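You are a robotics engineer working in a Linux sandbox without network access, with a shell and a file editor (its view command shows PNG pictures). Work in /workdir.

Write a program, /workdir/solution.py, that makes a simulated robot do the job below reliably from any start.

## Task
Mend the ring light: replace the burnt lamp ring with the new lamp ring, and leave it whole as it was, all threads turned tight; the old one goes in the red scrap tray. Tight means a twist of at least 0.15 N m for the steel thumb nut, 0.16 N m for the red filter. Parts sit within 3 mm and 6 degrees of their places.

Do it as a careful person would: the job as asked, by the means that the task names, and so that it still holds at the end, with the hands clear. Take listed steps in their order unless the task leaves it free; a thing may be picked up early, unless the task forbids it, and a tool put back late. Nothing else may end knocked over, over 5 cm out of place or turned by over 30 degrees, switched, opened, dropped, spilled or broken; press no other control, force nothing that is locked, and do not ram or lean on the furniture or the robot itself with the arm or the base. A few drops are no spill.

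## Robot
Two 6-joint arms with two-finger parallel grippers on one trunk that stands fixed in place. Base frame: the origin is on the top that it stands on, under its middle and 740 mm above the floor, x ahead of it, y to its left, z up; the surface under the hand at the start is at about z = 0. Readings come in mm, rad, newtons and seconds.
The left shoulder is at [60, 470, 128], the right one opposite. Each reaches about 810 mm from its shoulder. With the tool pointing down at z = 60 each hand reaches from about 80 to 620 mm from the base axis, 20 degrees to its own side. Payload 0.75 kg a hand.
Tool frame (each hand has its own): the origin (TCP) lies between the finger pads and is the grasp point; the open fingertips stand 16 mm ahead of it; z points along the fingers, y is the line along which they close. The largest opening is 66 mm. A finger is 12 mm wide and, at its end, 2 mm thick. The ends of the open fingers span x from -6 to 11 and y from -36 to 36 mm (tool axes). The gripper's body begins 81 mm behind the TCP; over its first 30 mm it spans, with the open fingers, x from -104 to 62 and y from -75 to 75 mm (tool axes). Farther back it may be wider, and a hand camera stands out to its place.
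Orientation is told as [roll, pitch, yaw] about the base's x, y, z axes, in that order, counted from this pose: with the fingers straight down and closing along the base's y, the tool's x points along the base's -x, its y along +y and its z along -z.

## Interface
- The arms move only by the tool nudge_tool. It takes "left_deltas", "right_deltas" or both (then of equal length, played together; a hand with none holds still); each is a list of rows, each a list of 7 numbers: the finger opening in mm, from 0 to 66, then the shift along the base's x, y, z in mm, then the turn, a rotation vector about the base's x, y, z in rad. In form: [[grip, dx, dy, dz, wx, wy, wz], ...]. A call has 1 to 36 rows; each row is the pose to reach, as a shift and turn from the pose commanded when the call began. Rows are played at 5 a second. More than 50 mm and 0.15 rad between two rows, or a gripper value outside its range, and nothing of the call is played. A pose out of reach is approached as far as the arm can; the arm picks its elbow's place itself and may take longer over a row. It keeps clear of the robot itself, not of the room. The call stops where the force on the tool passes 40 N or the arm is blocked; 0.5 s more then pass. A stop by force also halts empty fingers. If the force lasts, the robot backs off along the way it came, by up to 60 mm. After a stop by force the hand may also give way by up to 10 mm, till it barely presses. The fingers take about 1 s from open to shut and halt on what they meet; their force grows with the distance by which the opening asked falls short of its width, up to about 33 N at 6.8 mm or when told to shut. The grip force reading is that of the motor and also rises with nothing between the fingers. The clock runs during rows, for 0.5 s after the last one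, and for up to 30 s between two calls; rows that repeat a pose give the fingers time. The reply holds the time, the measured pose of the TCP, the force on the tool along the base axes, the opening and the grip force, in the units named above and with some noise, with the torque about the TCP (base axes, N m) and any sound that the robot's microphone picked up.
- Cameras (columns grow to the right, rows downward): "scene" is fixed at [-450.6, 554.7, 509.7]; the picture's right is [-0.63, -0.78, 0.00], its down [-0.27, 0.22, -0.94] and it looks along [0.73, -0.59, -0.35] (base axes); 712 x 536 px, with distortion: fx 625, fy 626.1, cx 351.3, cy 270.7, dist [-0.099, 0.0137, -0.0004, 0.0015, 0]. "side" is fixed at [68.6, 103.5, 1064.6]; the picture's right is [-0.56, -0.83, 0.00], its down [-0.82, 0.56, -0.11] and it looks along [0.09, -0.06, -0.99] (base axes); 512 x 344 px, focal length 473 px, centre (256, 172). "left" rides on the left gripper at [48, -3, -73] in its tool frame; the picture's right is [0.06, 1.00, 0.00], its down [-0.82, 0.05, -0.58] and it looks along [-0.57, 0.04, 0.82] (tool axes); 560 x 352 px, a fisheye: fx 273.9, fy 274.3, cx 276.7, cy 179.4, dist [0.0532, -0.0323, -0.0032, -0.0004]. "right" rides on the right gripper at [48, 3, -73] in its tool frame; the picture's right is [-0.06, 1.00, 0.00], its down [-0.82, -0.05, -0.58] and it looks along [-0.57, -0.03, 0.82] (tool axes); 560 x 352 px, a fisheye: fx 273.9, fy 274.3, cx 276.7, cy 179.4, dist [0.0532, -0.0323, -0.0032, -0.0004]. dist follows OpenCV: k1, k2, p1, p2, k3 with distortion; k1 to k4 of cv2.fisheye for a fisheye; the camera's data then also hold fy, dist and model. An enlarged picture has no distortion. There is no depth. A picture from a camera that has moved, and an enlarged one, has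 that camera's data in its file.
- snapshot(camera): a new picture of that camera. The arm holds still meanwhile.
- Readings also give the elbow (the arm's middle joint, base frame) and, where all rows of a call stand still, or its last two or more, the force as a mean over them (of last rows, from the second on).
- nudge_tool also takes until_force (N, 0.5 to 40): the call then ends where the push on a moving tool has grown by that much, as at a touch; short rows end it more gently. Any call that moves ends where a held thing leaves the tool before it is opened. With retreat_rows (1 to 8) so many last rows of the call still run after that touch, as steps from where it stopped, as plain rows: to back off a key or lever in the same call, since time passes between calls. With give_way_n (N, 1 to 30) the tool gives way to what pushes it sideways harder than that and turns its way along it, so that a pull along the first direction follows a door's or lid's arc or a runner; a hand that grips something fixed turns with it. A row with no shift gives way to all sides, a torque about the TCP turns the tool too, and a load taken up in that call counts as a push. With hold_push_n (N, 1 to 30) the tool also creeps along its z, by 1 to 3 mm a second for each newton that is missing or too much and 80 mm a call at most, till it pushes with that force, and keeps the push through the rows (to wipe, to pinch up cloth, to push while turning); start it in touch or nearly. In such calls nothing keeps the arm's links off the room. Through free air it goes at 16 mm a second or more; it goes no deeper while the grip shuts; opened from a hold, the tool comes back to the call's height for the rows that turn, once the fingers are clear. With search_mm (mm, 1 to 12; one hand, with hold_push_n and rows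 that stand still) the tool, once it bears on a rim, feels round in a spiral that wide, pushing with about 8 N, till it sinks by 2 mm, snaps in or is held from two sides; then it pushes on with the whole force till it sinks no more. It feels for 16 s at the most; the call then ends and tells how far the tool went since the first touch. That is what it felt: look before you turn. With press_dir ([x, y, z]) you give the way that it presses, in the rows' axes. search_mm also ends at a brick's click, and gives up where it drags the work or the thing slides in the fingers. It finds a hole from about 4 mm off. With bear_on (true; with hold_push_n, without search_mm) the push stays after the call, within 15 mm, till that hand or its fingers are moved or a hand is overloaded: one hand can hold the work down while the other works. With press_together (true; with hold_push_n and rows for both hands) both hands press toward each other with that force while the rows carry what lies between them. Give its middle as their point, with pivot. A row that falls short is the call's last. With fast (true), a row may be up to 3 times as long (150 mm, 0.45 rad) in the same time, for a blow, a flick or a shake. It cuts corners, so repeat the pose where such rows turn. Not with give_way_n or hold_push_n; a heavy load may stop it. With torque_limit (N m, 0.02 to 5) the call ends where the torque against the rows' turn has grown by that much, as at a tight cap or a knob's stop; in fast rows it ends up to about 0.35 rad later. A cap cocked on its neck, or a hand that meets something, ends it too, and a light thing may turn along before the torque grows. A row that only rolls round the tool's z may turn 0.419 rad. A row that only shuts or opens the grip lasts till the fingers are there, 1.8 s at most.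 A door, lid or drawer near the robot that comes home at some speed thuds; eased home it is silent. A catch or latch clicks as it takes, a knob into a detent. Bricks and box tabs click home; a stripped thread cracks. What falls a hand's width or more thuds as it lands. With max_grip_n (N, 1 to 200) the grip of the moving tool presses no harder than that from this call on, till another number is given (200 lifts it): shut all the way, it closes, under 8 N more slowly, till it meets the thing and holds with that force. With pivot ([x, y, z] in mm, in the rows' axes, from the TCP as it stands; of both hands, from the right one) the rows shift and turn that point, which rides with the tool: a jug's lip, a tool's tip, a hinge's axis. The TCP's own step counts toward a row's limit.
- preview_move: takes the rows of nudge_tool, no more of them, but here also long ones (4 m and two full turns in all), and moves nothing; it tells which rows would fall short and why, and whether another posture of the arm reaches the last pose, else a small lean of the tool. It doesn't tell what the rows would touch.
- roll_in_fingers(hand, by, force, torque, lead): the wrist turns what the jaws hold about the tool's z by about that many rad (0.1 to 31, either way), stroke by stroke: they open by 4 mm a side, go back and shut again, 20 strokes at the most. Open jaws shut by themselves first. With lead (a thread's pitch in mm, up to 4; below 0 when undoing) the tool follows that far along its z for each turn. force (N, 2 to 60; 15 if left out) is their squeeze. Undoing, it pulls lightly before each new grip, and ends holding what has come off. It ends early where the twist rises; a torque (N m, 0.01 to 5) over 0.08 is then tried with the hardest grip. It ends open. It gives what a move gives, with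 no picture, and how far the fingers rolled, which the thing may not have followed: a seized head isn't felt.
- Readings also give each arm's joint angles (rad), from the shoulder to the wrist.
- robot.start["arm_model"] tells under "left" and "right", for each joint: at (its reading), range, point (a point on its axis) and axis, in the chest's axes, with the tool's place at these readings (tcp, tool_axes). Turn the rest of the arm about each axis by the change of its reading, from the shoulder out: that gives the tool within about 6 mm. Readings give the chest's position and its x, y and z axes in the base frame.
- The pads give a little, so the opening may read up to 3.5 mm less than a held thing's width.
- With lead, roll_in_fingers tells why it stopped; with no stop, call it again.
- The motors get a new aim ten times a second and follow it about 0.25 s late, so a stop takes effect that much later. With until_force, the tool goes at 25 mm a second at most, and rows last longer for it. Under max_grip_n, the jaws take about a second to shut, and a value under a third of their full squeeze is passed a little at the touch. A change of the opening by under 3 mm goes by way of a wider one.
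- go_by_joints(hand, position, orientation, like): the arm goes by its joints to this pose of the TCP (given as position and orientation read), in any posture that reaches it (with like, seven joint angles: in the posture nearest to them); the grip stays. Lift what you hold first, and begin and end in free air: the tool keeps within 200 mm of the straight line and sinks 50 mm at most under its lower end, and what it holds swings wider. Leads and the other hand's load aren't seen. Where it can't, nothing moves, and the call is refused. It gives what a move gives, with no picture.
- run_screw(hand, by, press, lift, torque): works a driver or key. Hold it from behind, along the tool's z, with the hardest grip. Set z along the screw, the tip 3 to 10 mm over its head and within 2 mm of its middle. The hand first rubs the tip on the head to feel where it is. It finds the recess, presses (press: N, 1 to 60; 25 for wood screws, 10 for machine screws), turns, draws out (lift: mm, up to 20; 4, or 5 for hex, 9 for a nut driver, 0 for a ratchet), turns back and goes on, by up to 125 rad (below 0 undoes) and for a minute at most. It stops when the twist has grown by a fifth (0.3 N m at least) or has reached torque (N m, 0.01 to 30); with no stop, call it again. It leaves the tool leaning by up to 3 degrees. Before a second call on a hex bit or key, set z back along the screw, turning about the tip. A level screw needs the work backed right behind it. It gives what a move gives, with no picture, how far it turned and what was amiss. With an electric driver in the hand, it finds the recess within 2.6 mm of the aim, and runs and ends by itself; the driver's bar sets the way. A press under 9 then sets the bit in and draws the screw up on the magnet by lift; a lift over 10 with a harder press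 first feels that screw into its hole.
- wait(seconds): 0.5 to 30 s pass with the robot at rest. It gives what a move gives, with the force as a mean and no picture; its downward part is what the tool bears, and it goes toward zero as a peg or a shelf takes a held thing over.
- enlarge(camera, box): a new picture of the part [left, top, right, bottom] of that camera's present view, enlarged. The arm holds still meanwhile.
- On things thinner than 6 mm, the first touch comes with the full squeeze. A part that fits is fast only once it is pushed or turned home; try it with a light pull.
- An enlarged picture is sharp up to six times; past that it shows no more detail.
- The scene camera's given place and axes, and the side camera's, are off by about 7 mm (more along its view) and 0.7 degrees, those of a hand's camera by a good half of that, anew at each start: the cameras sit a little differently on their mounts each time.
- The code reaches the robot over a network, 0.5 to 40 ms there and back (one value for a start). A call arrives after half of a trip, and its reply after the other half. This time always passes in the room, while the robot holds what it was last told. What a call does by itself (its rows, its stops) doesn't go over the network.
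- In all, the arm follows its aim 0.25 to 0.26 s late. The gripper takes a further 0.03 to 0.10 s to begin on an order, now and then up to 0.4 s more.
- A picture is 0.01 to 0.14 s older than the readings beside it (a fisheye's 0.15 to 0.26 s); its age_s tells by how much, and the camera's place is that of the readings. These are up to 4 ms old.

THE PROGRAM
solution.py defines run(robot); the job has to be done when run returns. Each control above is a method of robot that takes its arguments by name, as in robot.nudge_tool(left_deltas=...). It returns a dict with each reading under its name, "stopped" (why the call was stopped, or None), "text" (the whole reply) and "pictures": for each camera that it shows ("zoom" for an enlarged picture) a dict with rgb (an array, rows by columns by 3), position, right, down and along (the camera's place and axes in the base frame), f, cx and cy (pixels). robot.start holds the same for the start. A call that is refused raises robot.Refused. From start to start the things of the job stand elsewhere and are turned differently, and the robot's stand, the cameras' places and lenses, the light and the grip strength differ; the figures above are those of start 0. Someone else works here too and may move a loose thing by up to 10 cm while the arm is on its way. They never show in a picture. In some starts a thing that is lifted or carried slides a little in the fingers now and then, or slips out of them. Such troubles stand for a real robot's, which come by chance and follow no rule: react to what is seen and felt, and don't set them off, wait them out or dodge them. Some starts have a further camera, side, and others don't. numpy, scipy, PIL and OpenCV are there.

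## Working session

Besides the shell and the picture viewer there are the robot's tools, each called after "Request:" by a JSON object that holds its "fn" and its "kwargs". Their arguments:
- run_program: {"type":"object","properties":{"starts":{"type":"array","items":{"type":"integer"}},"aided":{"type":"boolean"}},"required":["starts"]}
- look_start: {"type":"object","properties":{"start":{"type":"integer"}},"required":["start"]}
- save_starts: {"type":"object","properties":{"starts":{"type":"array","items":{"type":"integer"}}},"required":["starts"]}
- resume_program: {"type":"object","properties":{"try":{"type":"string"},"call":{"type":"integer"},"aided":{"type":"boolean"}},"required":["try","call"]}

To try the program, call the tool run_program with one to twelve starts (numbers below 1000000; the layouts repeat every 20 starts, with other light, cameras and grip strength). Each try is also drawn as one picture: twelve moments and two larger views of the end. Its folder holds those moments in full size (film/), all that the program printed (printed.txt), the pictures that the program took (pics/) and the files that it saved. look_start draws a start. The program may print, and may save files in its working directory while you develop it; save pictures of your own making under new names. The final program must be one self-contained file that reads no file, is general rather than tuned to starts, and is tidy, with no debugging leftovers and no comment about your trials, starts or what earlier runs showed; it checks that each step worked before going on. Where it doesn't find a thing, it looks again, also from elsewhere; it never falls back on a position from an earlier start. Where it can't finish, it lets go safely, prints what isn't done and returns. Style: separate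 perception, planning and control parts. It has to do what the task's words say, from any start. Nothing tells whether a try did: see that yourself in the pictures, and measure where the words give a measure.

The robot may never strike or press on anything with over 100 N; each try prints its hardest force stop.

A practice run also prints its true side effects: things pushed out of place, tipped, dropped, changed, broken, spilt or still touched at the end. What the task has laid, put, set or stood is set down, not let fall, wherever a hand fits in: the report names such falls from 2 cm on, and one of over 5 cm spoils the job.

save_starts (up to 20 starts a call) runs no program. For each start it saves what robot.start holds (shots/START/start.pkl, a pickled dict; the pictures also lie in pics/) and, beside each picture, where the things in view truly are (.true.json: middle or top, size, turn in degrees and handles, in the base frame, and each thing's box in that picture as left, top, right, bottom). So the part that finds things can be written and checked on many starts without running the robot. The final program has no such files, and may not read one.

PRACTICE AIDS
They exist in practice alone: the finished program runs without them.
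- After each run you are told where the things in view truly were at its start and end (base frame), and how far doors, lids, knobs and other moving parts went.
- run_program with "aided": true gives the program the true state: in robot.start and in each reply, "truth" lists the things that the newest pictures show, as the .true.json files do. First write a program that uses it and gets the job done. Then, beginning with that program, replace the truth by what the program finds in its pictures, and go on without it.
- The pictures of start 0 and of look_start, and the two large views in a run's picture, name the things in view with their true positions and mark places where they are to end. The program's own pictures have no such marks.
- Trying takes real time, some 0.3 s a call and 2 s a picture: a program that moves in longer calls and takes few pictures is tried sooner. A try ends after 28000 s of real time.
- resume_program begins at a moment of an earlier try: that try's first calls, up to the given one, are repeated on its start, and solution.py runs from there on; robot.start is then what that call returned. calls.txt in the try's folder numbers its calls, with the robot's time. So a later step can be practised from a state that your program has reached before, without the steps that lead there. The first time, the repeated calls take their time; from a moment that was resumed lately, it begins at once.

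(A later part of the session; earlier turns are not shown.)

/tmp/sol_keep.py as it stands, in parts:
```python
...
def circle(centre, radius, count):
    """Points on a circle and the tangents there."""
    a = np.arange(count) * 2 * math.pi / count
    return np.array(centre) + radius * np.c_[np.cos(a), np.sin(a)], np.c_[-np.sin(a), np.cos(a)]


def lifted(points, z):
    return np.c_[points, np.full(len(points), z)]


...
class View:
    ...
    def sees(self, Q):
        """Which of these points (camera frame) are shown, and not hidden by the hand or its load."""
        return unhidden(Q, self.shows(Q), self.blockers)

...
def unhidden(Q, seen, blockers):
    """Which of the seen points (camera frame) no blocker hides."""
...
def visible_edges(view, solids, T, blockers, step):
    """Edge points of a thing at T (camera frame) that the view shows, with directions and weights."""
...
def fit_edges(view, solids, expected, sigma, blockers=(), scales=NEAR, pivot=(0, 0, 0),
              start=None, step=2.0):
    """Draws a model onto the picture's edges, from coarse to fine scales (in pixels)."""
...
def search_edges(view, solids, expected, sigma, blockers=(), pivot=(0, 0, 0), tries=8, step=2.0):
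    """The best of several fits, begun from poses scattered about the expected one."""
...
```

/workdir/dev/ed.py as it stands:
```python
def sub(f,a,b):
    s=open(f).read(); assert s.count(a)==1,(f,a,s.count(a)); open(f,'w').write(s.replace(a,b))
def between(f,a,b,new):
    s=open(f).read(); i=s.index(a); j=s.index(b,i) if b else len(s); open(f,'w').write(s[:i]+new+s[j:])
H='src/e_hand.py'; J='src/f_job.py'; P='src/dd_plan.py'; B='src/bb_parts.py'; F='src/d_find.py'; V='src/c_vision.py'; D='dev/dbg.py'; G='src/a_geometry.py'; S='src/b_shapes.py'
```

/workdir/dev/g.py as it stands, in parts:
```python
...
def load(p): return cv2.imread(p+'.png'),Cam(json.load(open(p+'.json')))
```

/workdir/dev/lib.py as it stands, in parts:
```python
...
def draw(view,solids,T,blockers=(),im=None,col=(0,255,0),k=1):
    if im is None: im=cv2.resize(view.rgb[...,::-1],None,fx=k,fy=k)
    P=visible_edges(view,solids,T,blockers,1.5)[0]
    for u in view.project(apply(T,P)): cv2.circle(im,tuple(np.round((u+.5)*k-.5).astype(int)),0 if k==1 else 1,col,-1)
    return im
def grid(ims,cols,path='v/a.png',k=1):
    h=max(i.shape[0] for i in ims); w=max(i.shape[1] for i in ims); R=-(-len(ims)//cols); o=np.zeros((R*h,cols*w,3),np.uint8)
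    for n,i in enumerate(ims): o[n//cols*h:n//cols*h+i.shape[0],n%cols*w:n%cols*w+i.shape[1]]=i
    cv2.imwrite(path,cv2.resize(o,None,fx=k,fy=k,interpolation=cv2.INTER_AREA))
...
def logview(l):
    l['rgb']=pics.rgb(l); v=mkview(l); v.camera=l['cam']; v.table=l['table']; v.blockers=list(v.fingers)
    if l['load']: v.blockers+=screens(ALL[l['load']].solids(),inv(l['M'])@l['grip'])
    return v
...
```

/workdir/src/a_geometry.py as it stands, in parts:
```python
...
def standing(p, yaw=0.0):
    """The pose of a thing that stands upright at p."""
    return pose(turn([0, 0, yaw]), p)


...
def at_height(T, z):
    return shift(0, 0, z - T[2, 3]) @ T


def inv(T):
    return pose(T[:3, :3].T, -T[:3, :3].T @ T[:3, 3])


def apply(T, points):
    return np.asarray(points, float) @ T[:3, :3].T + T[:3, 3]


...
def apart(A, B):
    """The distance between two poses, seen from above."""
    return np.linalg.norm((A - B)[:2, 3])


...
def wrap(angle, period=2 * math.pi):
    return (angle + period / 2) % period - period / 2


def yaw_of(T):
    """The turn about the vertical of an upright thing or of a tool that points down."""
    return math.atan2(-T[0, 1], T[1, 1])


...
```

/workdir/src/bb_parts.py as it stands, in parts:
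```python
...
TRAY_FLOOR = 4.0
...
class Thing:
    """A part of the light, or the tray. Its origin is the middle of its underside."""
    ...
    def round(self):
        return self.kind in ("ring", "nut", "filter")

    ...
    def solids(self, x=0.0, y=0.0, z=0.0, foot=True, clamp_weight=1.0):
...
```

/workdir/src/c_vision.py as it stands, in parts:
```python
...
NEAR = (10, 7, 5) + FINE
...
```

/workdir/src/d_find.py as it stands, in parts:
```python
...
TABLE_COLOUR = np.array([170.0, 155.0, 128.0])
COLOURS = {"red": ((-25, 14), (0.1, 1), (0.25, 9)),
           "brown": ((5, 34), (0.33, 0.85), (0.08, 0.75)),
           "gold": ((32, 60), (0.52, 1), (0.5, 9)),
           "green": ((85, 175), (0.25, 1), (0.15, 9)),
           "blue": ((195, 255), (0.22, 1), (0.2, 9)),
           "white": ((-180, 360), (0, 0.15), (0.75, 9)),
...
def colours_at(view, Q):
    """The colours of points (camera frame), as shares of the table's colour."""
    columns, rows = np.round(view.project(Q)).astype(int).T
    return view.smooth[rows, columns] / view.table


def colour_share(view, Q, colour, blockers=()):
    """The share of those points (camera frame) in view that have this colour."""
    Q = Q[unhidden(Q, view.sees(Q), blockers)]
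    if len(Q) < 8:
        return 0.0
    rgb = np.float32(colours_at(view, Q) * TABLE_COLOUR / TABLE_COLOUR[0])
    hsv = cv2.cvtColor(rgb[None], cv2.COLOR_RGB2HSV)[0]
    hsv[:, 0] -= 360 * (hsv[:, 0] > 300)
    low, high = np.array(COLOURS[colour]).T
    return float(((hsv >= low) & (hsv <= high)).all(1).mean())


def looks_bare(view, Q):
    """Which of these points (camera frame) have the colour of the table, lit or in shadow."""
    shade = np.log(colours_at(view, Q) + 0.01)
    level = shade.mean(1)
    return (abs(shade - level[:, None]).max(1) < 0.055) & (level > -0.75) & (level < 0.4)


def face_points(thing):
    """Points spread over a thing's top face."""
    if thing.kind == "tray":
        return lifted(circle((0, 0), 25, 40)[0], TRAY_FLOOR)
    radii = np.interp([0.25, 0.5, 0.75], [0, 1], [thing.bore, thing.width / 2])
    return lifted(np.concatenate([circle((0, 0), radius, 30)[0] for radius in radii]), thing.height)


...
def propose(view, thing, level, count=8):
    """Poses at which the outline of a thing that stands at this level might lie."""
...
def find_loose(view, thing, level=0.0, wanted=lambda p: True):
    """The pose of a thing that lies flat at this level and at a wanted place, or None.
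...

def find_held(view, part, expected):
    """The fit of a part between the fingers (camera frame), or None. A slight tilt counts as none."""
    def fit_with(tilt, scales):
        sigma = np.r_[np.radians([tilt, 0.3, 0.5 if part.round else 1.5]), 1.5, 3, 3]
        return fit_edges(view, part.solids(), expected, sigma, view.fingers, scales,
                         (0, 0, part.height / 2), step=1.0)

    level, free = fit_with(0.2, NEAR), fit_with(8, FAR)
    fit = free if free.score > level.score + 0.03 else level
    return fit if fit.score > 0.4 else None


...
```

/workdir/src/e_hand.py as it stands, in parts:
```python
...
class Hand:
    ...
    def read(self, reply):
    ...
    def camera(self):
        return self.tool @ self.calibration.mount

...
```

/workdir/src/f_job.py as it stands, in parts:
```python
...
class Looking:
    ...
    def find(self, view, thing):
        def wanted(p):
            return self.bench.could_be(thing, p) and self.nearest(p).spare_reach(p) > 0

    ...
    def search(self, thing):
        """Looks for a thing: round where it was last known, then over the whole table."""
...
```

View /workdir/v/b.png

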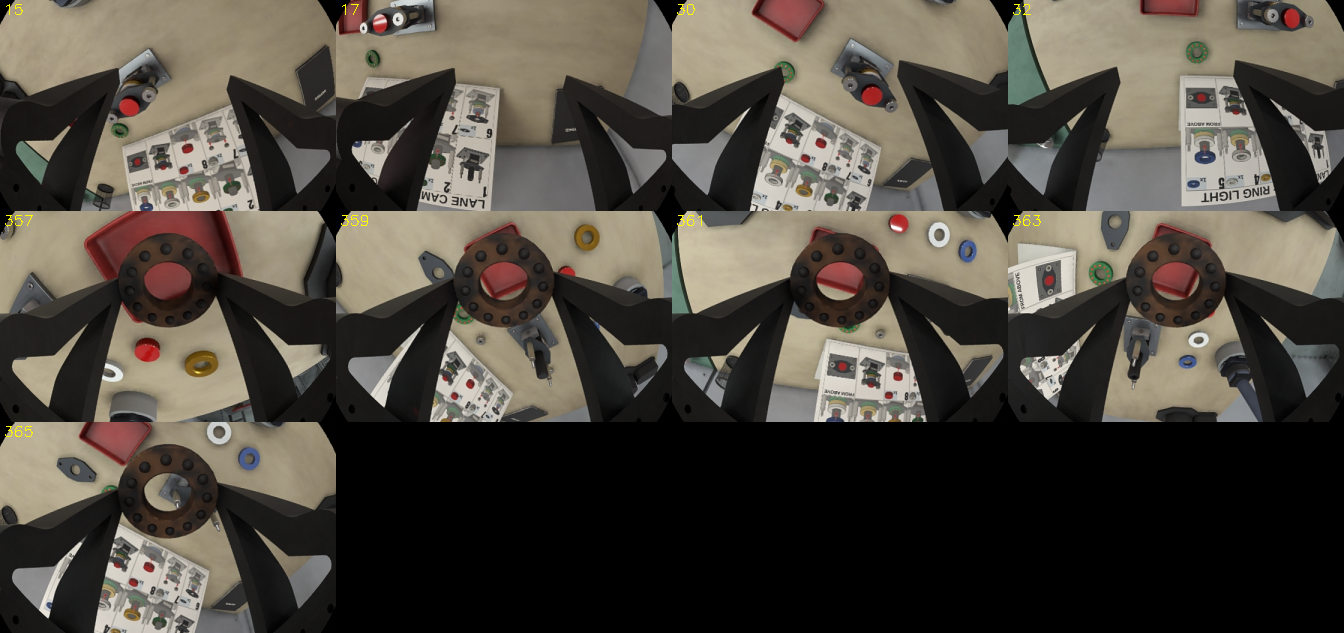

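View /workdir/v/a.png

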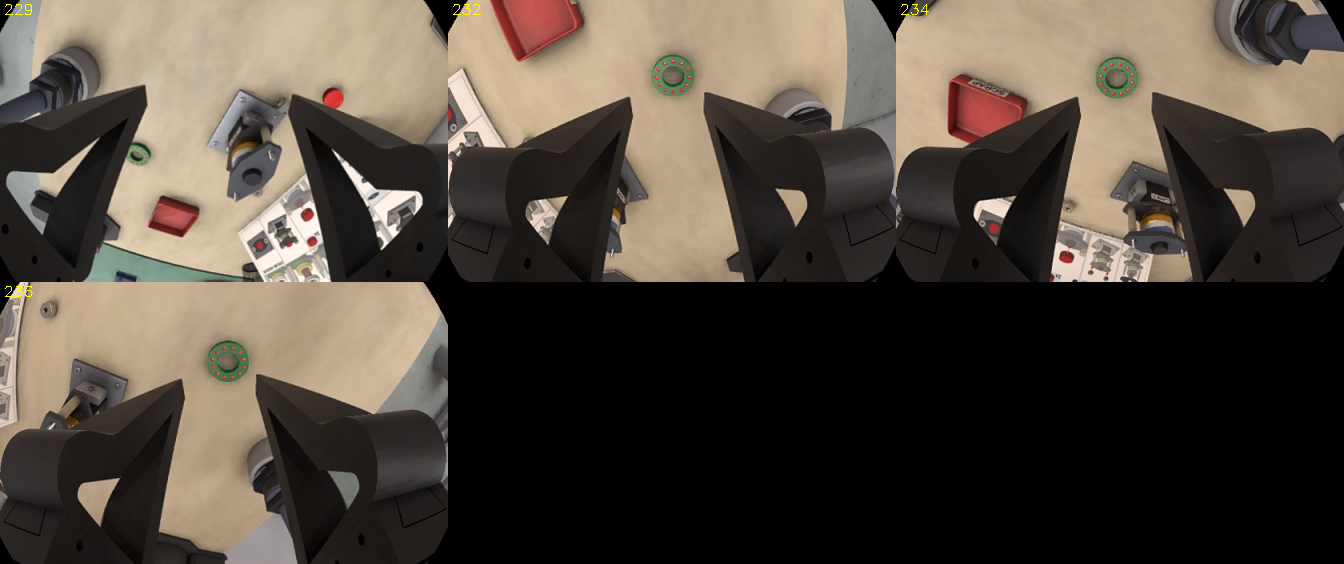

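```bash
cd /workdir; cat > dev/t40.py <<'E'
import glob,re,pickle,sys
sys.path.insert(0,'dev')
n=0
for d in sorted(glob.glob('runs/0*_start*')):
    try: L=open(d+'/log.txt').read().split('\n')
    except: continue
    if not any('> survey' in l for l in L[:3]): continue
    last=[l for l in L if l][-1].split()[0]
    if not any('take_off' in l for l in L): continue
    n+=1
    for i,l in enumerate(L):
        if 'STOPPED' in l and 'left the tool' in l:
            ctx=[x for x in L[:i] if re.search(r'> (park|set_on|scrap|pick_up|take_off|unscrew)',x)][-2:]
            loc=[x for x in L[i:i+8] if '> locate' in x]
            f=[x for x in L[i:i+40] if ' find ' in x or ' lift ' in x][:3]
            print(d[5:],l.split()[0],l.split('row')[1][:16],'|',ctx[-1].split('>')[1][:30],'|',loc[0].split('locate')[1] if loc else None,'|',max((x[x.find('[(['):] if '[([' in x else '' for x in f),key=len,default='')[:110])
print(n)
E
python3 dev/t40.py
```

```text
012_start0 467  5 (left hand):  |  pick_up left left thumb nut | None | 
014_start0 464  20 (left hand): |  pick_up left left thumb nut | None | 
014_start1 502  3 (left hand):  |  pick_up left left thumb nut | None | 
014_start3 576  12 (left hand): |  pick_up left left thumb nut | None | 
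014_start7 498  14 (left hand): |  pick_up left left thumb nut | None | 
016_start2 236  8 (left hand):  |  take_off polariser ring |  polariser ring | 
016_start9 204  8 (left hand):  |  unscrew left left thumb nut |  left thumb nut | 
016_start9 604  10 (left hand): |  set_on left left thumb nut 1. |  left thumb nut | 
016_start9 621  11 (left hand): |  set_on left left thumb nut 1. |  left thumb nut | 
016_start9 638  10 (left hand): |  set_on left left thumb nut 1. | None | 
021_start46 486  5 (left hand):  |  pick_up left lamp clamp |  lamp clamp | [([314.0, 331.0, 4.0], -90.0, 0)]
021_start55 396  5 (left hand):  |  pick_up left reflector ring |  reflector ring | [([413.0, 285.0, 6.0], -90.0, 0)]
021_start56 207  8 (left hand):  |  park left [left] |  left thumb nut | [([-110.0, -89.0, 12.0], 24.0, 90), ([285.0, -126.0, 8.0], 38.0, 0)]
022_start50 219  17 (left hand): |  park left [left] |  left thumb nut | [([285.0, 72.0, 8.0], 32.0, 0), ([73.0, 156.0, 8.0], 19.0, 0)]
022_start62 342  8 (left hand):  |  park left [left] |  reflector ring | [([155.0, -12.0, 7.0], -90.0, 0)]
023_start50 259  9 (left hand):  |  take_off polariser ring |  polariser ring | [([334.0, 95.0, 5.0], -36.0, 0)]
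023_start62 319  10 (left hand): |  park left [left] |  reflector ring | [([346.0, 126.0, 6.0], -89.0, 0)]
023_start62 448  8 (left hand):  |  set_on left reflector ring -1 |  reflector ring | [([386.0, 240.0, 6.0], 92.0, 0)]
023_start62 562  5 (left hand):  |  pick_up left lamp clamp |  lamp clamp | [([232.0, 171.0, 4.0], 90.0, 0)]
023_start77 564  5 (left hand):  |  pick_up left lamp clamp |  lamp clamp | [([181.0, 223.0, 4.0], -90.0, 0)]
024_start46 216  7 (left hand):  |  park left [left] |  left thumb nut | [([134.0, 444.0, 8.0], 127.0, 180), ([305.0, 232.0, 8.0], -91.0, 0)]
024_start60 254  8 (left hand):  |  take_off polariser ring |  polariser ring | [([313.0, 292.0, 5.0], -89.0, 0)]
025_start83 222  11 (left hand): |  park left [left] |  left thumb nut | [([335.0, 103.0, 12.0], -101.0, 90), ([413.0, -91.0, 8.0], 65.0, 0)]
025_start88 324  9 (right hand): |  park right [right] |  lamp clamp | [([151.0, -138.0, 4.0], -81.0, 0)]
025_start88 775  1 (right hand): |  park right [right] |  right thumb nut | [([360.0, 23.0, 125.0], 124.0, 0), ([250.0, -150.0, 8.0], -22.0, 0)]
77
```

```bash
cd /workdir; python3 - <<'E'
exec(open('dev/ed.py').read())
sub(F,'''        return lifted(circle((0, 0), 25, 40)[0], TRAY_FLOOR)
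''','''        return lifted(np.mgrid[-40:41:8, -48:49:8].reshape(2, -1).T, TRAY_FLOOR)
''')
E
cat > dev/t41.py <<'E'
exec(open('/workdir/dev/lib.py').read())
import re,glob
for d in sorted(glob.glob('runs/02[345]_start*')):
    run=d[5:]; T=open(d+'/log.txt').read().split('\n')
    i=[k for k,l in enumerate(T) if '> scrap' in l]
    if not i: continue
    f=[l for l in T[i[0]:] if 'find scrap tray' in l][0]; n=int(f.split()[0])
    prev=[l for l in T[:i[0]] if 'find scrap tray [' in l][-1]
    m=re.search(r'tray \[(.*?)\]/(-?\d+)',prev); place=standing([float(x) for x in m[1].split()],np.radians(float(m[2])))
    l=[l for l in pics.load(run) if l['n']==n][0]; v=logview(l)
    tray=Thing("scrap tray", "tray", "red", 100, 28,place=place)
    exp=inv(v.camera)@place
    cs=colour_share(v,apply(exp,face_points(tray)),'red'); nv=v.sees(apply(exp,face_points(tray))).sum()
    sigma = np.r_[0.012, 0.012, 0.1, 4, 4, 1.5]
    fit=fit_edges(v,tray.solids(),exp,sigma,v.blockers,NEAR[2:],(0,0,28),step=1.2)
    r=find_loose(v,tray)
    print(run,n,'col %.2f n %d score %.2f'%(cs,nv,fit.score),None if r is None else ((r-place)[:2,3],round(np.degrees(wrap(yaw_of(r)-yaw_of(place),np.pi)))),f.split('tray')[1][:28])
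E
python3 dev/t41.py
```

```text
023_start50 358 col 0.99 n 77 score 0.60 (array([0.86, 1.58]), 1)  [228.7 -65.1   0. ]/22 [([2
023_start62 366 col 0.99 n 73 score 0.66 (array([ 0.15, -2.22]), 1)  [ 362.5 -129.7    0. ]/162 
023_start71 372 col 1.00 n 71 score 0.71 (array([ 0.54, -0.13]), 1)  [250.6  86.1   0. ]/96 [([2
023_start72 367 col 0.98 n 64 score 0.61 (array([-3.24, -1.63]), -1)  [ 226.1 -235.7    0. ]/-2 [
023_start73 331 col 0.98 n 57 score 0.58 (array([-0.15, -1.68]), 1)  [ 222.4 -225.5    0. ]/174 
023_start74 364 col 1.00 n 70 score 0.67 (array([-3.84, -1.69]), 0)  [367.9 -52.3   0. ]/110 [([
023_start75 353 col 1.00 n 78 score 0.52 (array([-4.16,  0.36]), 0)  [ 170.8 -277.9    0. ]/177 
023_start77 371 col 1.00 n 69 score 0.63 (array([-4.86, -0.92]), -1)  [282.2 -67.    0. ]/3 [([27
023_start78 324 col 1.00 n 77 score 0.58 (array([0.13, 2.15]), 0)  [234.8 -38.2   0. ]/97 [([2
023_start79 358 col 1.00 n 81 score 0.53 (array([-2.06,  1.27]), 0)  [ 178.6 -231.6    0. ]/91 [
024_start46 393 col 1.00 n 80 score 0.61 (array([-1.08,  2.05]), 0)  [ 221.9 -204.5    0. ]/0 [(
024_start60 377 col 1.00 n 75 score 0.60 (array([0.15, 2.12]), 0)  [ 235.5 -201.2    0. ]/-2 [
024_start62 368 col 1.00 n 73 score 0.58 (array([1.6 , 0.44]), 0)  [ 363.5 -125.6    0. ]/162 
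024_start77 363 col 1.00 n 68 score 0.54 (array([-4.27,  2.17]), -2)  [277.9 -68.3   0. ]/2 [([27
024_start80 359 col 1.00 n 74 score 0.54 (array([-0.58,  0.38]), -1)  [ 235.9 -206.2    0. ]/-3 [
024_start81 378 col 1.00 n 81 score 0.57 (array([-0.87, -0.39]), 0)  [ 242.4 -255.5    0. ]/3 [(
024_start82 379 col 1.00 n 74 score 0.65 (array([1.64, 0.54]), 0)  [ 360.7 -131.5    0. ]/161 
024_start83 397 col 1.00 n 68 score 0.61 (array([-2.19, -2.04]), 0)  [ 288.9 -271.8    0. ]/2 [(
024_start84 356 col 1.00 n 75 score 0.56 (array([5.35, 0.87]), 1)  [ 223.2 -214.9    0. ]/1 [(
024_start85 354 col 1.00 n 84 score 0.62 (array([ 1.52, -0.69]), -1)  [ 271.2 -215.8    0. ]/6 [(
025_start83 381 col 1.00 n 67 score 0.57 (array([ 1.51, -1.86]), 0)  [ 294.  -270.4    0. ]/2 [(
025_start86 358 col 1.00 n 72 score 0.57 (array([-0.98,  0.37]), 0)  [ 226.5 -203.9    0. ]/-0 [
025_start87 391 col 1.00 n 72 score 0.60 (array([-0.31, -3.8 ]), -1)  [244.   2.   0.]/4 [([259.0
025_start88 439 col 1.00 n 71 score 0.57 (array([ 4.88, -1.8 ]), 1)  [ 333.3 -309.2    0. ]/-1 [
025_start89 358 col 1.00 n 70 score 0.66 (array([-3.29, -1.94]), -3)  [380.9 -80.    0. ]/114 [([
025_start90 328 col 0.99 n 74 score 0.47 (array([ 7.12, -2.13]), -1)  [232.9 -68.6   0. ]/21 [([2
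025_start91 372 col 0.99 n 68 score 0.35 (array([-6.74, -5.69]), 90)  [254.  82.   0.]/96 [([247.
025_start92 351 col 1.00 n 85 score 0.58 (array([-3.69,  1.05]), 0)  [ 215.4 -234.6    0. ]/-2 [
025_start93 357 col 1.00 n 52 score 0.35 (array([-4.65, -2.56]), -88)  None [([216.0, -227.0, 14.0
025_start94 355 col 0.98 n 66 score 0.53 (array([-2.75, -4.18]), 0)  [365.5 -54.3   0. ]/111 [([
025_start95 365 col 1.00 n 81 score 0.58 (array([ 1.68, -1.98]), 1)  [ 176.9 -287.7    0. ]/178 
025_start96 364 col 1.00 n 72 score 0.59 (array([ 1.91, -0.59]), -1)  [ 233.8 -279.3    0. ]/1 [(
```

```bash
cd /workdir; cat > dev/t42.py <<'E'
exec(open('/workdir/dev/lib.py').read())
import re,glob
ims=[]
for run in ('025_start93','025_start91','025_start90','025_start96'):
    d='runs/'+run; T=open(d+'/log.txt').read().split('\n')
    i=[k for k,l in enumerate(T) if '> scrap' in l]
    f=[l for l in T[i[0]:] if 'find scrap tray' in l][0]; n=int(f.split()[0])
    P=[l for l in T[:i[0]] if 'find scrap tray [' in l]; prev=P[-1]; print(*[p[:90] for p in P],sep='\n')
    m=re.search(r'tray \[(.*?)\]/(-?\d+)',prev); place=standing([float(x) for x in m[1].split()],np.radians(float(m[2])))
    l=[l for l in pics.load(run) if l['n']==n][0]; v=logview(l)
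    tray=Thing("scrap tray", "tray", "red", 100, 28,place=place)
    exp=inv(v.camera)@place
    im=draw(v,tray.solids(),exp,v.blockers,col=(255,255,0),k=1.2)
    fit=fit_edges(v,tray.solids(),exp,np.r_[0.012, 0.012, 0.1, 4, 4, 1.5],v.blockers,NEAR[2:],(0,0,28),step=1.2)
    ims.append(draw(v,tray.solids(),fit.T,v.blockers,im=im,k=1.2))
grid(ims,2)
E
python3 dev/t42.py
```

```text
  19   54   find scrap tray [ 226.1 -218.6    0. ]/178 [([216.0, -227.0, 14.0], -99.0, 0)]
  30   93   find scrap tray [ 224.4 -216.7    0. ]/173 [([216.0, -227.0, 14.0], -99.0, 0)]
  15   36   find scrap tray [250.9  82.7   0. ]/96 [([247.0, 74.0, 14.0], 7.0, 0)]
  17   46   find scrap tray [260.7  87.7   0. ]/6 [([247.0, 74.0, 14.0], 7.0, 0)]
  15   35   find scrap tray [224.6 -61.6   0. ]/21 [([246.0, -56.0, 14.0], -66.0, 0)]
  30   80   find scrap tray [226.6 -62.2   0. ]/21 [([246.0, -56.0, 14.0], -66.0, 0)]
  32   90   find scrap tray [225.8 -66.5   0. ]/22 [([246.0, -56.0, 14.0], -66.0, 0)]
  19   57   find scrap tray [ 228.  -254.6    0. ]/2 [([230.0, -270.0, 14.0], -90.0, 0)]
  30   95   find scrap tray [ 227.5 -266.9    0. ]/3 [([230.0, -270.0, 14.0], -90.0, 0)]
  32  106   find scrap tray [ 231.9 -278.7    0. ]/2 [([230.0, -270.0, 14.0], -90.0, 0)]
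```

View /workdir/v/a.png

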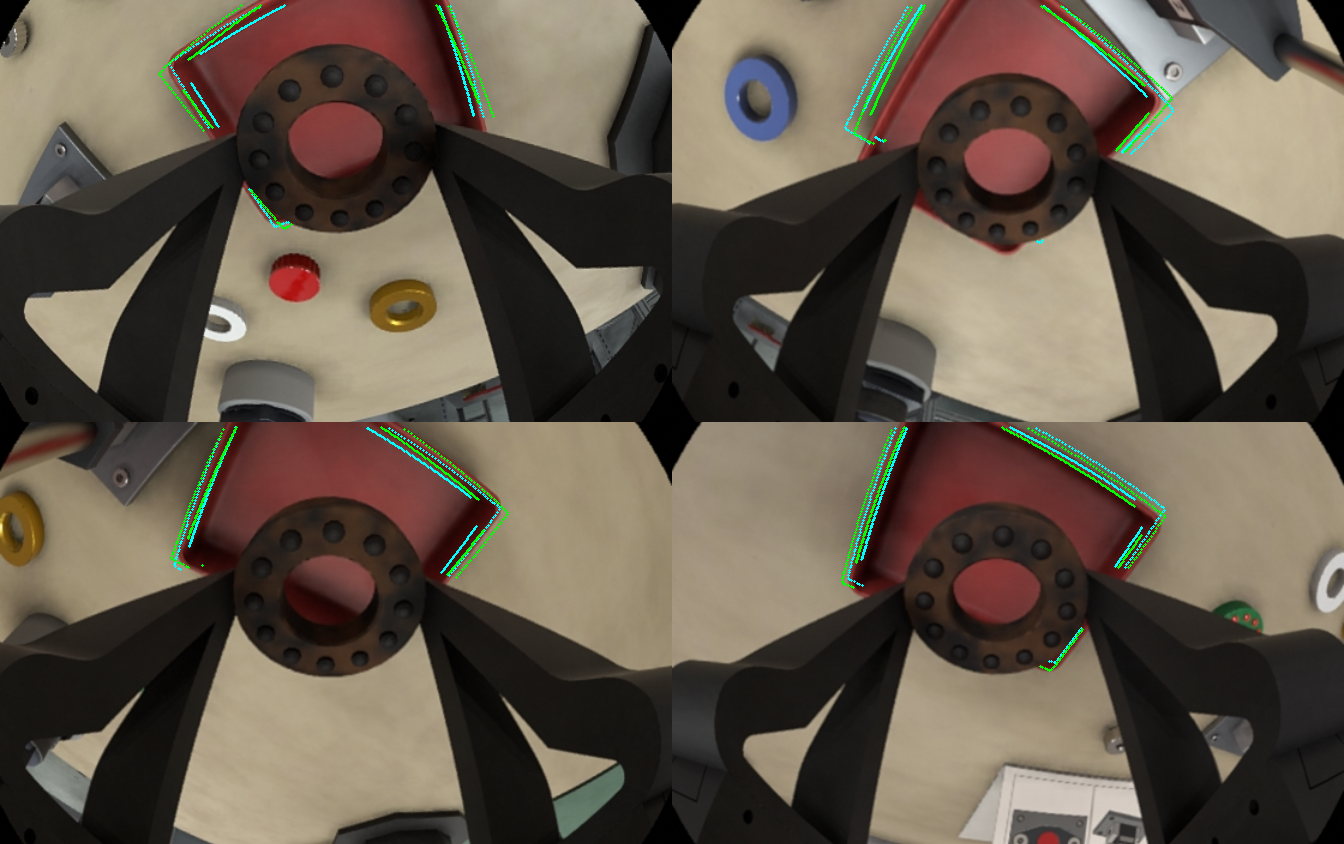

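```bash
cd /workdir; cat > dev/t43.py <<'E'
exec(open('/workdir/dev/lib.py').read())
import re,glob,time
def find2(view, thing, level=0.0):
    guesses = [(guess, 0.0) for guess in propose(view, thing, level)]
    guesses += [] if thing.place is None else [(at_height(thing.place, level), 0.0)]
    sigma = np.r_[0.012, 0.012, 0.1, 8, 8, 1.5]; out=[]
    for guess, bonus in guesses:
        expected = inv(view.camera) @ guess
        if colour_share(view, apply(expected, face_points(thing)), thing.colour) < 0.3: continue
        for a in (0,np.pi/2):
            fit = search_edges(view, thing.solids(), expected@standing((0,0,0),a), sigma, view.blockers,(0, 0, thing.height), 4)
            n=len(visible_edges(view,thing.solids(),fit.T,view.blockers,2)[0])
            out.append((fit.score,view.camera@fit.T,n,colour_share(view, apply(fit.T, face_points(thing)), thing.colour)))
    return sorted(out,key=lambda o:-o[0])
for run in sys.argv[1:]:
    d='runs/'+run; T=open(d+'/log.txt').read().split('\n'); L={l['n']:l for l in pics.load(run)}
    c=[t['centre'] for l in list(L.values())[:12] for t in l['truth'] if t['name']=='red filter'][0]; place=None; s=''
    for f in [l for l in T if 'find scrap tray' in l][:9]:
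        n=int(f.split()[0]); l=L[n]; v=logview(l); tr=[t for t in l['truth'] if t['name']=='scrap tray']
        if not tr: continue
        true=standing(np.r_[np.array(tr[0]['centre'][:2])-c[:2]+l['light'][:2,3],0],np.radians(tr[0]['yaw']+90))
        tray=Thing("scrap tray", "tray", "red", 100, 28,place=place)
        def e(r): return 'None' if r is None else '%.0f/%.0f'%(apart(r,true),np.degrees(wrap(yaw_of(r)-yaw_of(true),np.pi)))
        t=time.time(); o=find2(v,tray); t=time.time()-t
        alt=[x for x in o if abs(wrap(yaw_of(x[1])-yaw_of(o[0][1]),np.pi))>.5]
        print(run,n,'L' if l['load'] else ' ','old',e(find_loose(v,tray)),'| new',*([e(o[0][1]),'s %.2f n %d c %.2f'%(o[0][0],o[0][2],o[0][3]),'alt %.2f'%alt[0][0] if alt else ''] if o else []),'%.1fs'%t)
        if o and o[0][0]>.42: place=o[0][1]
E
(python3 dev/t43.py 025_start93 025_start91 025_start90 025_start87 > /tmp/o1 &  python3 dev/t43.py 025_start94 025_start89 023_start75 023_start79 024_start77 024_start84 025_start88 > /tmp/o2; wait); cat /tmp/o1 /tmp/o2
```

```text
025_start93 15   old None | new 5.6s
025_start93 17   old None | new 5.2s
025_start93 19   old 9/7 | new 8/6 s 0.61 n 481 c 0.99 alt 0.58 7.3s
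025_start93 30   old 7/2 | new 7/2 s 0.68 n 416 c 1.00 alt 0.61 9.3s
025_start93 32   old 6/2 | new 6/2 s 0.80 n 228 c 1.00 alt 0.77 6.3s
025_start93 357 L old 7/2 | new 13/3 s 0.61 n 242 c 0.98 alt 0.42 5.7s
025_start93 359 L old None | new 5.4s
025_start93 361 L old None | new 5.9s
025_start93 363 L old None | new 4.7s
025_start91 15   old 2/-1 | new 2/-1 s 0.63 n 758 c 1.00 alt 0.41 5.8s
025_start91 17   old 13/89 | new 6/-2 s 0.58 n 377 c 1.00 alt 0.57 5.9s
025_start91 372 L old 5/-1 | new 4/-1 s 0.71 n 297 c 1.00 alt 0.51 4.3s
025_start91 374 L old 5/-1 | new 4/-1 s 0.63 n 228 c 1.00 alt 0.51 3.7s
025_start91 376 L old 21/-2 | new 4/-2 s 0.55 n 258 c 1.00 alt 0.48 3.3s
025_start90 15   old 7/-3 | new 8/-3 s 0.55 n 506 c 0.80 alt 0.31 5.2s
025_start90 30   old 5/-3 | new 5/-3 s 0.59 n 708 c 1.00 alt 0.43 4.8s
025_start90 32   old 5/-2 | new 5/-2 s 0.59 n 354 c 1.00 alt 0.55 4.0s
025_start90 328 L old 4/-3 | new 4/-3 s 0.63 n 258 c 1.00 alt 0.38 3.6s
025_start90 330 L old 6/-2 | new 3/-2 s 0.57 n 283 c 1.00 alt 0.50 3.2s
025_start87 15   old 11/2 | new 4/1 s 0.57 n 681 c 1.00 alt 0.46 7.3s
025_start87 391 L old 4/1 | new 5/1 s 0.64 n 317 c 1.00 alt 0.59 3.2s
025_start94 15   old 3/0 | new 3/0 s 0.49 n 758 c 0.96 alt 0.45 8.5s
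025_start94 355 L old 6/-0 | new 6/-1 s 0.50 n 254 c 0.99 alt 0.31 5.2s
025_start89 15   old 6/-0 | new 6/-1 s 0.50 n 758 c 1.00 alt 0.46 7.4s
025_start89 358 L old 9/-2 | new 9/-3 s 0.66 n 258 c 1.00 alt 0.55 4.2s
023_start75 15   old None | new 6.8s
023_start75 17   old None | new 5.6s
023_start75 19   old 36/1 | new 12/-2 s 0.58 n 363 c 1.00 alt 0.55 5.1s
023_start75 30   old 14/-3 | new 14/-3 s 0.65 n 186 c 1.00 alt 0.64 4.5s
023_start75 32   old None | new 3.3s
023_start75 34   old 9/-3 | new 10/-3 s 0.57 n 758 c 1.00 alt 0.41 4.4s
023_start75 353 L old 13/-3 | new 17/-4 s 0.50 n 294 c 0.99 alt 0.28 3.4s
023_start75 355 L old 16/-3 | new 16/-3 s 0.52 n 337 c 1.00 alt 0.33 3.5s
023_start75 357 L old 17/-3 | new 16/-2 s 0.49 n 223 c 1.00 alt 0.39 3.2s
023_start79 15   old None | new 3.9s
023_start79 17   old None | new 3.5s
023_start79 19   old 12/3 | new 13/-89 s 0.52 n 563 c 0.91 alt 0.51 4.7s
023_start79 30   old 17/-89 | new 5/1 s 0.67 n 275 c 1.00 alt 0.65 3.9s
023_start79 32   old None | new 3.2s
023_start79 34   old 5/0 | new 5/1 s 0.54 n 708 c 1.00 alt 0.35 4.5s
023_start79 358 L old 3/0 | new 3/0 s 0.51 n 313 c 1.00 alt 0.35 3.1s
023_start79 360 L old 3/1 | new 10/1 s 0.60 n 223 c 0.99 alt 0.38 3.4s
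023_start79 362 L old 6/0 | new 6/1 s 0.57 n 315 c 1.00 alt 0.37 3.1s
024_start77 15   old 2/-2 | new 2/-2 s 0.43 n 457 c 1.00 alt 0.40 4.6s
024_start77 30   old 3/-1 | new 3/-1 s 0.58 n 758 c 1.00 alt 0.37 5.9s
024_start77 32   old 1/-1 | new 1/-1 s 0.57 n 622 c 1.00 alt 0.44 4.7s
024_start77 363 L old 6/-3 | new 6/-2 s 0.60 n 275 c 1.00 alt 0.36 2.8s
024_start84 15   old None | new 3.6s
024_start84 17   old None | new 3.0s
024_start84 19   old 18/-86 | new 17/-86 s 0.58 n 407 c 0.96 alt 0.57 4.2s
024_start84 30   old 3/-0 | new 3/-0 s 0.61 n 478 c 1.00 alt 0.45 4.7s
024_start84 32   old 2/0 | new 2/0 s 0.82 n 250 c 1.00 alt 0.72 3.2s
024_start84 356 L old 4/1 | new 6/1 s 0.59 n 308 c 1.00 alt 0.38 3.1s
025_start88 15   old None | new 3.6s
025_start88 17   old None | new 3.1s
025_start88 19   old None | new 3.2s
025_start88 30   old 11/-1 | new 7/-2 s 0.40 n 758 c 1.00 alt 0.37 6.3s
025_start88 32   old 6/-1 | new 6/-1 s 0.51 n 758 c 1.00 alt 0.34 3.4s
025_start88 439 L old 5/-1 | new 2/1 s 0.49 n 238 c 1.00 alt 0.46 2.8s
```

```bash
cd /workdir; cp -r src /tmp/src_bak4; python3 - <<'E'
exec(open('dev/ed.py').read())
between(F,'def colour_share(view','def looks_bare','''def has_colour(view, Q, colour):
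    """Which of these points (camera frame) have this colour."""
    rgb = np.float32(colours_at(view, Q) * TABLE_COLOUR / TABLE_COLOUR[0])
    hsv = cv2.cvtColor(rgb[None], cv2.COLOR_RGB2HSV)[0]
    hsv[:, 0] -= 360 * (hsv[:, 0] > 300)
    low, high = np.array(COLOURS[colour]).T
    return ((hsv >= low) & (hsv <= high)).all(1)


def colour_share(view, Q, colour, blockers=()):
    """The share of those points (camera frame) in view that have this colour."""
    Q = Q[unhidden(Q, view.sees(Q), blockers)]
    return has_colour(view, Q, colour).mean() if len(Q) >= 8 else 0.0


''')
sub(F,'''    if thing.kind == "tray":
        return lifted(np.mgrid[-40:41:8, -48:49:8].reshape(2, -1).T, TRAY_FLOOR)
''','')
sub(F,'def find_held(view','''def find_tray(view, tray, wanted=lambda p: True):
    """The pose at which the tray's outline best parts what is red from bare table, or None.

    Where it was last seen is tried too, and is preferred.
    """
    eye, body = view.camera[:3, 3], tray.solids()[0]
    cell = eye[2] / 130
    ground = (np.indices((360, 360)).transpose(1, 2, 0) - 180) * cell + eye[:2]
    Q = apply(inv(view.camera), lifted(ground.reshape(-1, 2), 0)).reshape(360, 360, 3)
    seen = view.sees(Q.reshape(-1, 3)).reshape(360, 360)
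    red, bare = seen.copy(), seen.copy()
    red[seen], bare[seen] = has_colour(view, Q[seen], tray.colour), looks_bare(view, Q[seen])
    blobs = ndimage.label(ndimage.binary_opening(red, iterations=2))[0]

    def outside(x, points):
        corners = apply(standing((*x[:2], 0), x[2]), np.r_[lifted(body.outline, 0), lifted(body.outline, body.z1)])
        sides = ConvexHull(eye[:2] + (corners - eye)[:, :2] * eye[2] / (eye - corners)[:, 2:]).equations
        return (points @ sides[:, :2].T + sides[:, 2]).max(1)

    areas = np.bincount(blobs.ravel())[1:] * cell ** 2
    for blob in 1 + np.argsort(-areas)[:(areas > 2000).sum()]:
        middle = ground[blobs == blob].mean(0)
        near = ((blobs > 0) | bare) & (np.linalg.norm(ground - middle, axis=2) < 140)
        points, labels = ground[near], np.where(bare[near], 1, -1)
        starts = [(np.r_[middle, yaw], 0.0) for yaw in np.arange(4) * math.pi / 4]
        starts += [] if tray.place is None else [(np.r_[tray.place[:2, 3], yaw_of(tray.place)], 0.01)]
        fits = [(least_squares(lambda x: np.tanh(outside(x, points) / 3) - labels, start, x_scale=(1, 1, 0.02),
                               ftol=1e-3), bonus) for start, bonus in starts]
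        x = min(fits, key=lambda fit: fit[0].cost - 2 * fit[1] * (labels < 0).sum())[0].x
        inside = outside(x, points) < 0
        filled, spilt = (inside & (labels < 0)).sum(), (inside & (labels > 0)).sum()
        view.info = (filled * cell ** 2, spilt / max(filled, 1), ((outside(x, ground[blobs == blob]) > 0).sum()) / max(filled, 1), sorted(round(f[0].cost / 2 / (labels < 0).sum(), 3) for f in fits))
        if filled * cell ** 2 > 4000 and spilt < 0.08 * filled and wanted(np.r_[x[:2], 0]):
            return standing((*x[:2], 0), x[2])
    return None


def find_held(view''')
E
cat > dev/t43.py <<'E'
exec(open('/workdir/dev/lib.py').read())
import re,glob,time
for run in sys.argv[1:]:
    d='runs/'+run; T=open(d+'/log.txt').read().split('\n'); L={l['n']:l for l in pics.load(run)}
    c=[t['centre'] for l in list(L.values())[:12] for t in l['truth'] if t['name']=='red filter'][0]; place=None; s=''
    for f in [l for l in T if 'find scrap tray' in l][:9]:
        n=int(f.split()[0]); l=L[n]; v=logview(l); tr=[t for t in l['truth'] if t['name']=='scrap tray']
        if tr: true=standing(np.r_[np.array(tr[0]['centre'][:2])-c[:2]+l['light'][:2,3],0],np.radians(tr[0]['yaw']+90))
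        else: true=np.eye(4)
        tray=Thing("scrap tray", "tray", "red", 100, 28,place=place)
        def e(r): return 'None' if r is None else '%.0f/%.0f'%(apart(r,true),np.degrees(wrap(yaw_of(r)-yaw_of(true),np.pi)))
        t=time.time(); v.info=(0,0,0,0); o=find_tray(v,tray); t=time.time()-t
        print(run,n,'L' if l['load'] else ' ',e(o),'area %.0f spilt %.2f left %.2f %s'%v.info,'%.1fs'%t)
        if o is not None: place=o
E
export OMP_NUM_THREADS=1 OPENBLAS_NUM_THREADS=1; (python3 dev/t43.py 025_start93 025_start91 025_start90 025_start87 > /tmp/o1 &  python3 dev/t43.py 025_start94 025_start89 023_start75 023_start79 024_start77 024_start84 025_start88 > /tmp/o2; wait); cat /tmp/o1 /tmp/o2 | sed 's/np.float64//g;s/[()]//g'
```

```text
025_start93 15   None area 3118 spilt 0.05 left 0.01 [0.057, 0.057, 0.057, 0.057] 0.5s
025_start93 17   None area 3067 spilt 0.47 left 0.00 [0.472, 0.472, 0.476, 0.495] 0.3s
025_start93 19   15/4 area 10710 spilt 0.00 left 0.00 [0.007, 0.007, 0.064, 0.064] 0.3s
025_start93 30   6/2 area 8692 spilt 0.00 left 0.00 [0.009, 0.009, 0.009, 0.079, 0.079] 0.6s
025_start93 32   None area 3028 spilt 0.22 left 0.01 [0.217, 0.241, 0.273, 0.299, 1.0] 0.7s
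025_start93 357 L 11/4 area 5748 spilt 0.00 left 0.02 [0.049, 0.049, 0.132, 0.196, 0.237] 0.5s
025_start93 359 L None area 0 spilt 0.00 left 0.00 0 0.2s
025_start93 361 L None area 0 spilt 0.00 left 0.00 0 0.1s
025_start93 363 L None area 0 spilt 0.00 left 0.00 0 0.1s
025_start91 15   4/-1 area 13820 spilt 0.00 left 0.02 [0.018, 0.018, 0.226, 0.263] 0.3s
025_start91 17   2/2 area 8056 spilt 0.00 left 0.00 [0.074, 0.074, 0.074, 0.074, 0.14] 0.4s
025_start91 372 L 5/-2 area 6004 spilt 0.00 left 0.01 [0.026, 0.067, 0.067, 0.139, 0.139] 0.6s
025_start91 374 L 5/2 area 7900 spilt 0.00 left 0.03 [0.021, 0.021, 0.021, 0.021, 0.024] 0.7s
025_start91 376 L 4/-2 area 7921 spilt 0.00 left 0.03 [0.021, 0.021, 0.021, 0.021, 0.021] 0.9s
025_start90 15   1/-2 area 7706 spilt 0.00 left 0.00 [0.252, 0.252, 0.37, 0.371] 0.4s
025_start90 30   5/-2 area 13983 spilt 0.00 left 0.01 [0.015, 0.015, 0.015, 0.228, 0.241] 0.4s
025_start90 32   2/-2 area 7213 spilt 0.00 left 0.01 [0.011, 0.011, 0.011, 0.102, 0.102] 0.4s
025_start90 328 L 1/-3 area 7702 spilt 0.00 left 0.02 [0.025, 0.025, 0.025, 0.025, 0.101] 0.7s
025_start90 330 L 2/-3 area 7432 spilt 0.00 left 0.03 [0.02, 0.08, 0.087, 0.087, 0.151] 0.6s
025_start87 15   4/0 area 13552 spilt 0.00 left 0.01 [0.012, 0.012, 0.104, 0.143] 0.5s
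025_start87 391 L 3/-0 area 7262 spilt 0.00 left 0.01 [0.019, 0.019, 0.168, 0.202, 0.209] 0.6s
025_start94 15   2/-1 area 14552 spilt 0.01 left 0.00 [0.122, 0.122, 0.277, 0.298] 0.5s
025_start94 355 L 6/-1 area 7263 spilt 0.00 left 0.00 [0.023, 0.023, 0.023, 0.085, 0.085] 0.9s
025_start89 15   4/-2 area 15326 spilt 0.01 left 0.00 [0.098, 0.098, 0.255, 0.277] 0.5s
025_start89 358 L 8/-2 area 7672 spilt 0.00 left 0.00 [0.011, 0.011, 0.014, 0.14, 0.16] 0.6s
023_start75 15   None area 3156 spilt 0.47 left 0.00 [0.444, 0.445, 0.816, 1.126] 0.6s
023_start75 17   None area 0 spilt 0.00 left 0.00 0 0.1s
023_start75 19   14/-4 area 7257 spilt 0.00 left 0.00 [0.003, 0.003, 0.026, 0.026] 0.3s
023_start75 30   None area 0 spilt 0.00 left 0.00 0 0.1s
023_start75 32   None area 0 spilt 0.00 left 0.00 0 0.1s
023_start75 34   9/-2 area 13985 spilt 0.00 left 0.01 [0.014, 0.014, 0.014, 0.222, 0.285] 0.5s
023_start75 353 L 16/-3 area 8572 spilt 0.00 left 0.02 [0.016, 0.016, 0.016, 0.102, 0.102] 0.9s
023_start75 355 L 16/-3 area 7696 spilt 0.00 left 0.01 [0.018, 0.018, 0.018, 0.146, 0.154] 1.0s
023_start75 357 L 15/-2 area 6976 spilt 0.00 left 0.02 [0.015, 0.015, 0.034, 0.034, 0.184] 0.9s
023_start79 15   None area 2506 spilt 0.62 left 0.00 [0.446, 0.448, 0.82, 0.917] 1.2s
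023_start79 17   None area 0 spilt 0.00 left 0.00 0 0.1s
023_start79 19   14/1 area 13199 spilt 0.00 left 0.00 [0.003, 0.003, 0.003, 0.091] 0.4s
023_start79 30   None area 3325 spilt 0.00 left 0.00 [0.012, 0.012, 0.013, 0.013, 0.013] 0.5s
023_start79 32   None area 0 spilt 0.00 left 0.00 0 0.1s
023_start79 34   4/1 area 13912 spilt 0.00 left 0.01 [0.012, 0.012, 0.012, 0.012, 0.24] 0.6s
023_start79 358 L 4/1 area 8346 spilt 0.00 left 0.01 [0.014, 0.014, 0.014, 0.107, 0.107] 0.8s
023_start79 360 L 5/1 area 6929 spilt 0.00 left 0.01 [0.011, 0.011, 0.011, 0.02, 0.193] 1.0s
023_start79 362 L 7/0 area 8009 spilt 0.00 left 0.01 [0.014, 0.014, 0.014, 0.119, 0.119] 0.9s
024_start77 15   1/-1 area 9758 spilt 0.00 left 0.00 [0.165, 0.165, 0.224, 0.225] 0.5s
024_start77 30   1/-2 area 14248 spilt 0.00 left 0.01 [0.012, 0.012, 0.012, 0.218, 0.293] 0.4s
024_start77 32   2/-1 area 13527 spilt 0.00 left 0.00 [0.006, 0.006, 0.006, 0.118, 0.209] 0.3s
024_start77 363 L 4/-2 area 7308 spilt 0.00 left 0.00 [0.012, 0.012, 0.012, 0.1, 0.254] 0.5s
024_start84 15   None area 2972 spilt 0.20 left 0.05 [0.171, 0.171, 0.364, 0.39] 0.6s
024_start84 17   None area 0 spilt 0.00 left 0.00 0 0.1s
024_start84 19   7/0 area 9038 spilt 0.00 left 0.00 [0.004, 0.004, 0.057, 0.057] 0.3s
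024_start84 30   3/0 area 10869 spilt 0.00 left 0.00 [0.013, 0.013, 0.013, 0.013, 0.112] 0.6s
024_start84 32   2/0 area 4568 spilt 0.00 left 0.00 [0.015, 0.015, 0.133, 0.133, 0.359] 0.4s
024_start84 356 L 2/1 area 7766 spilt 0.00 left 0.03 [0.021, 0.021, 0.021, 0.119, 0.119] 0.8s
025_start88 15   None area 3626 spilt 0.82 left 0.01 [0.795, 0.795, 1.001, 1.071] 0.3s
025_start88 17   None area 3393 spilt 0.34 left 0.00 [0.315, 0.315, 0.343, 0.578] 0.6s
025_start88 19   None area 0 spilt 0.00 left 0.00 0 0.1s
025_start88 30   4/-0 area 14458 spilt 0.02 left 0.00 [0.019, 0.019, 0.019, 0.196] 0.5s
025_start88 32   5/-1 area 13600 spilt 0.00 left 0.00 [0.008, 0.008, 0.008, 0.008, 0.196] 0.6s
025_start88 439 L 1/-0 area 7755 spilt 0.00 left 0.00 [0.011, 0.011, 0.06, 0.161, 0.205] 0.5s
```

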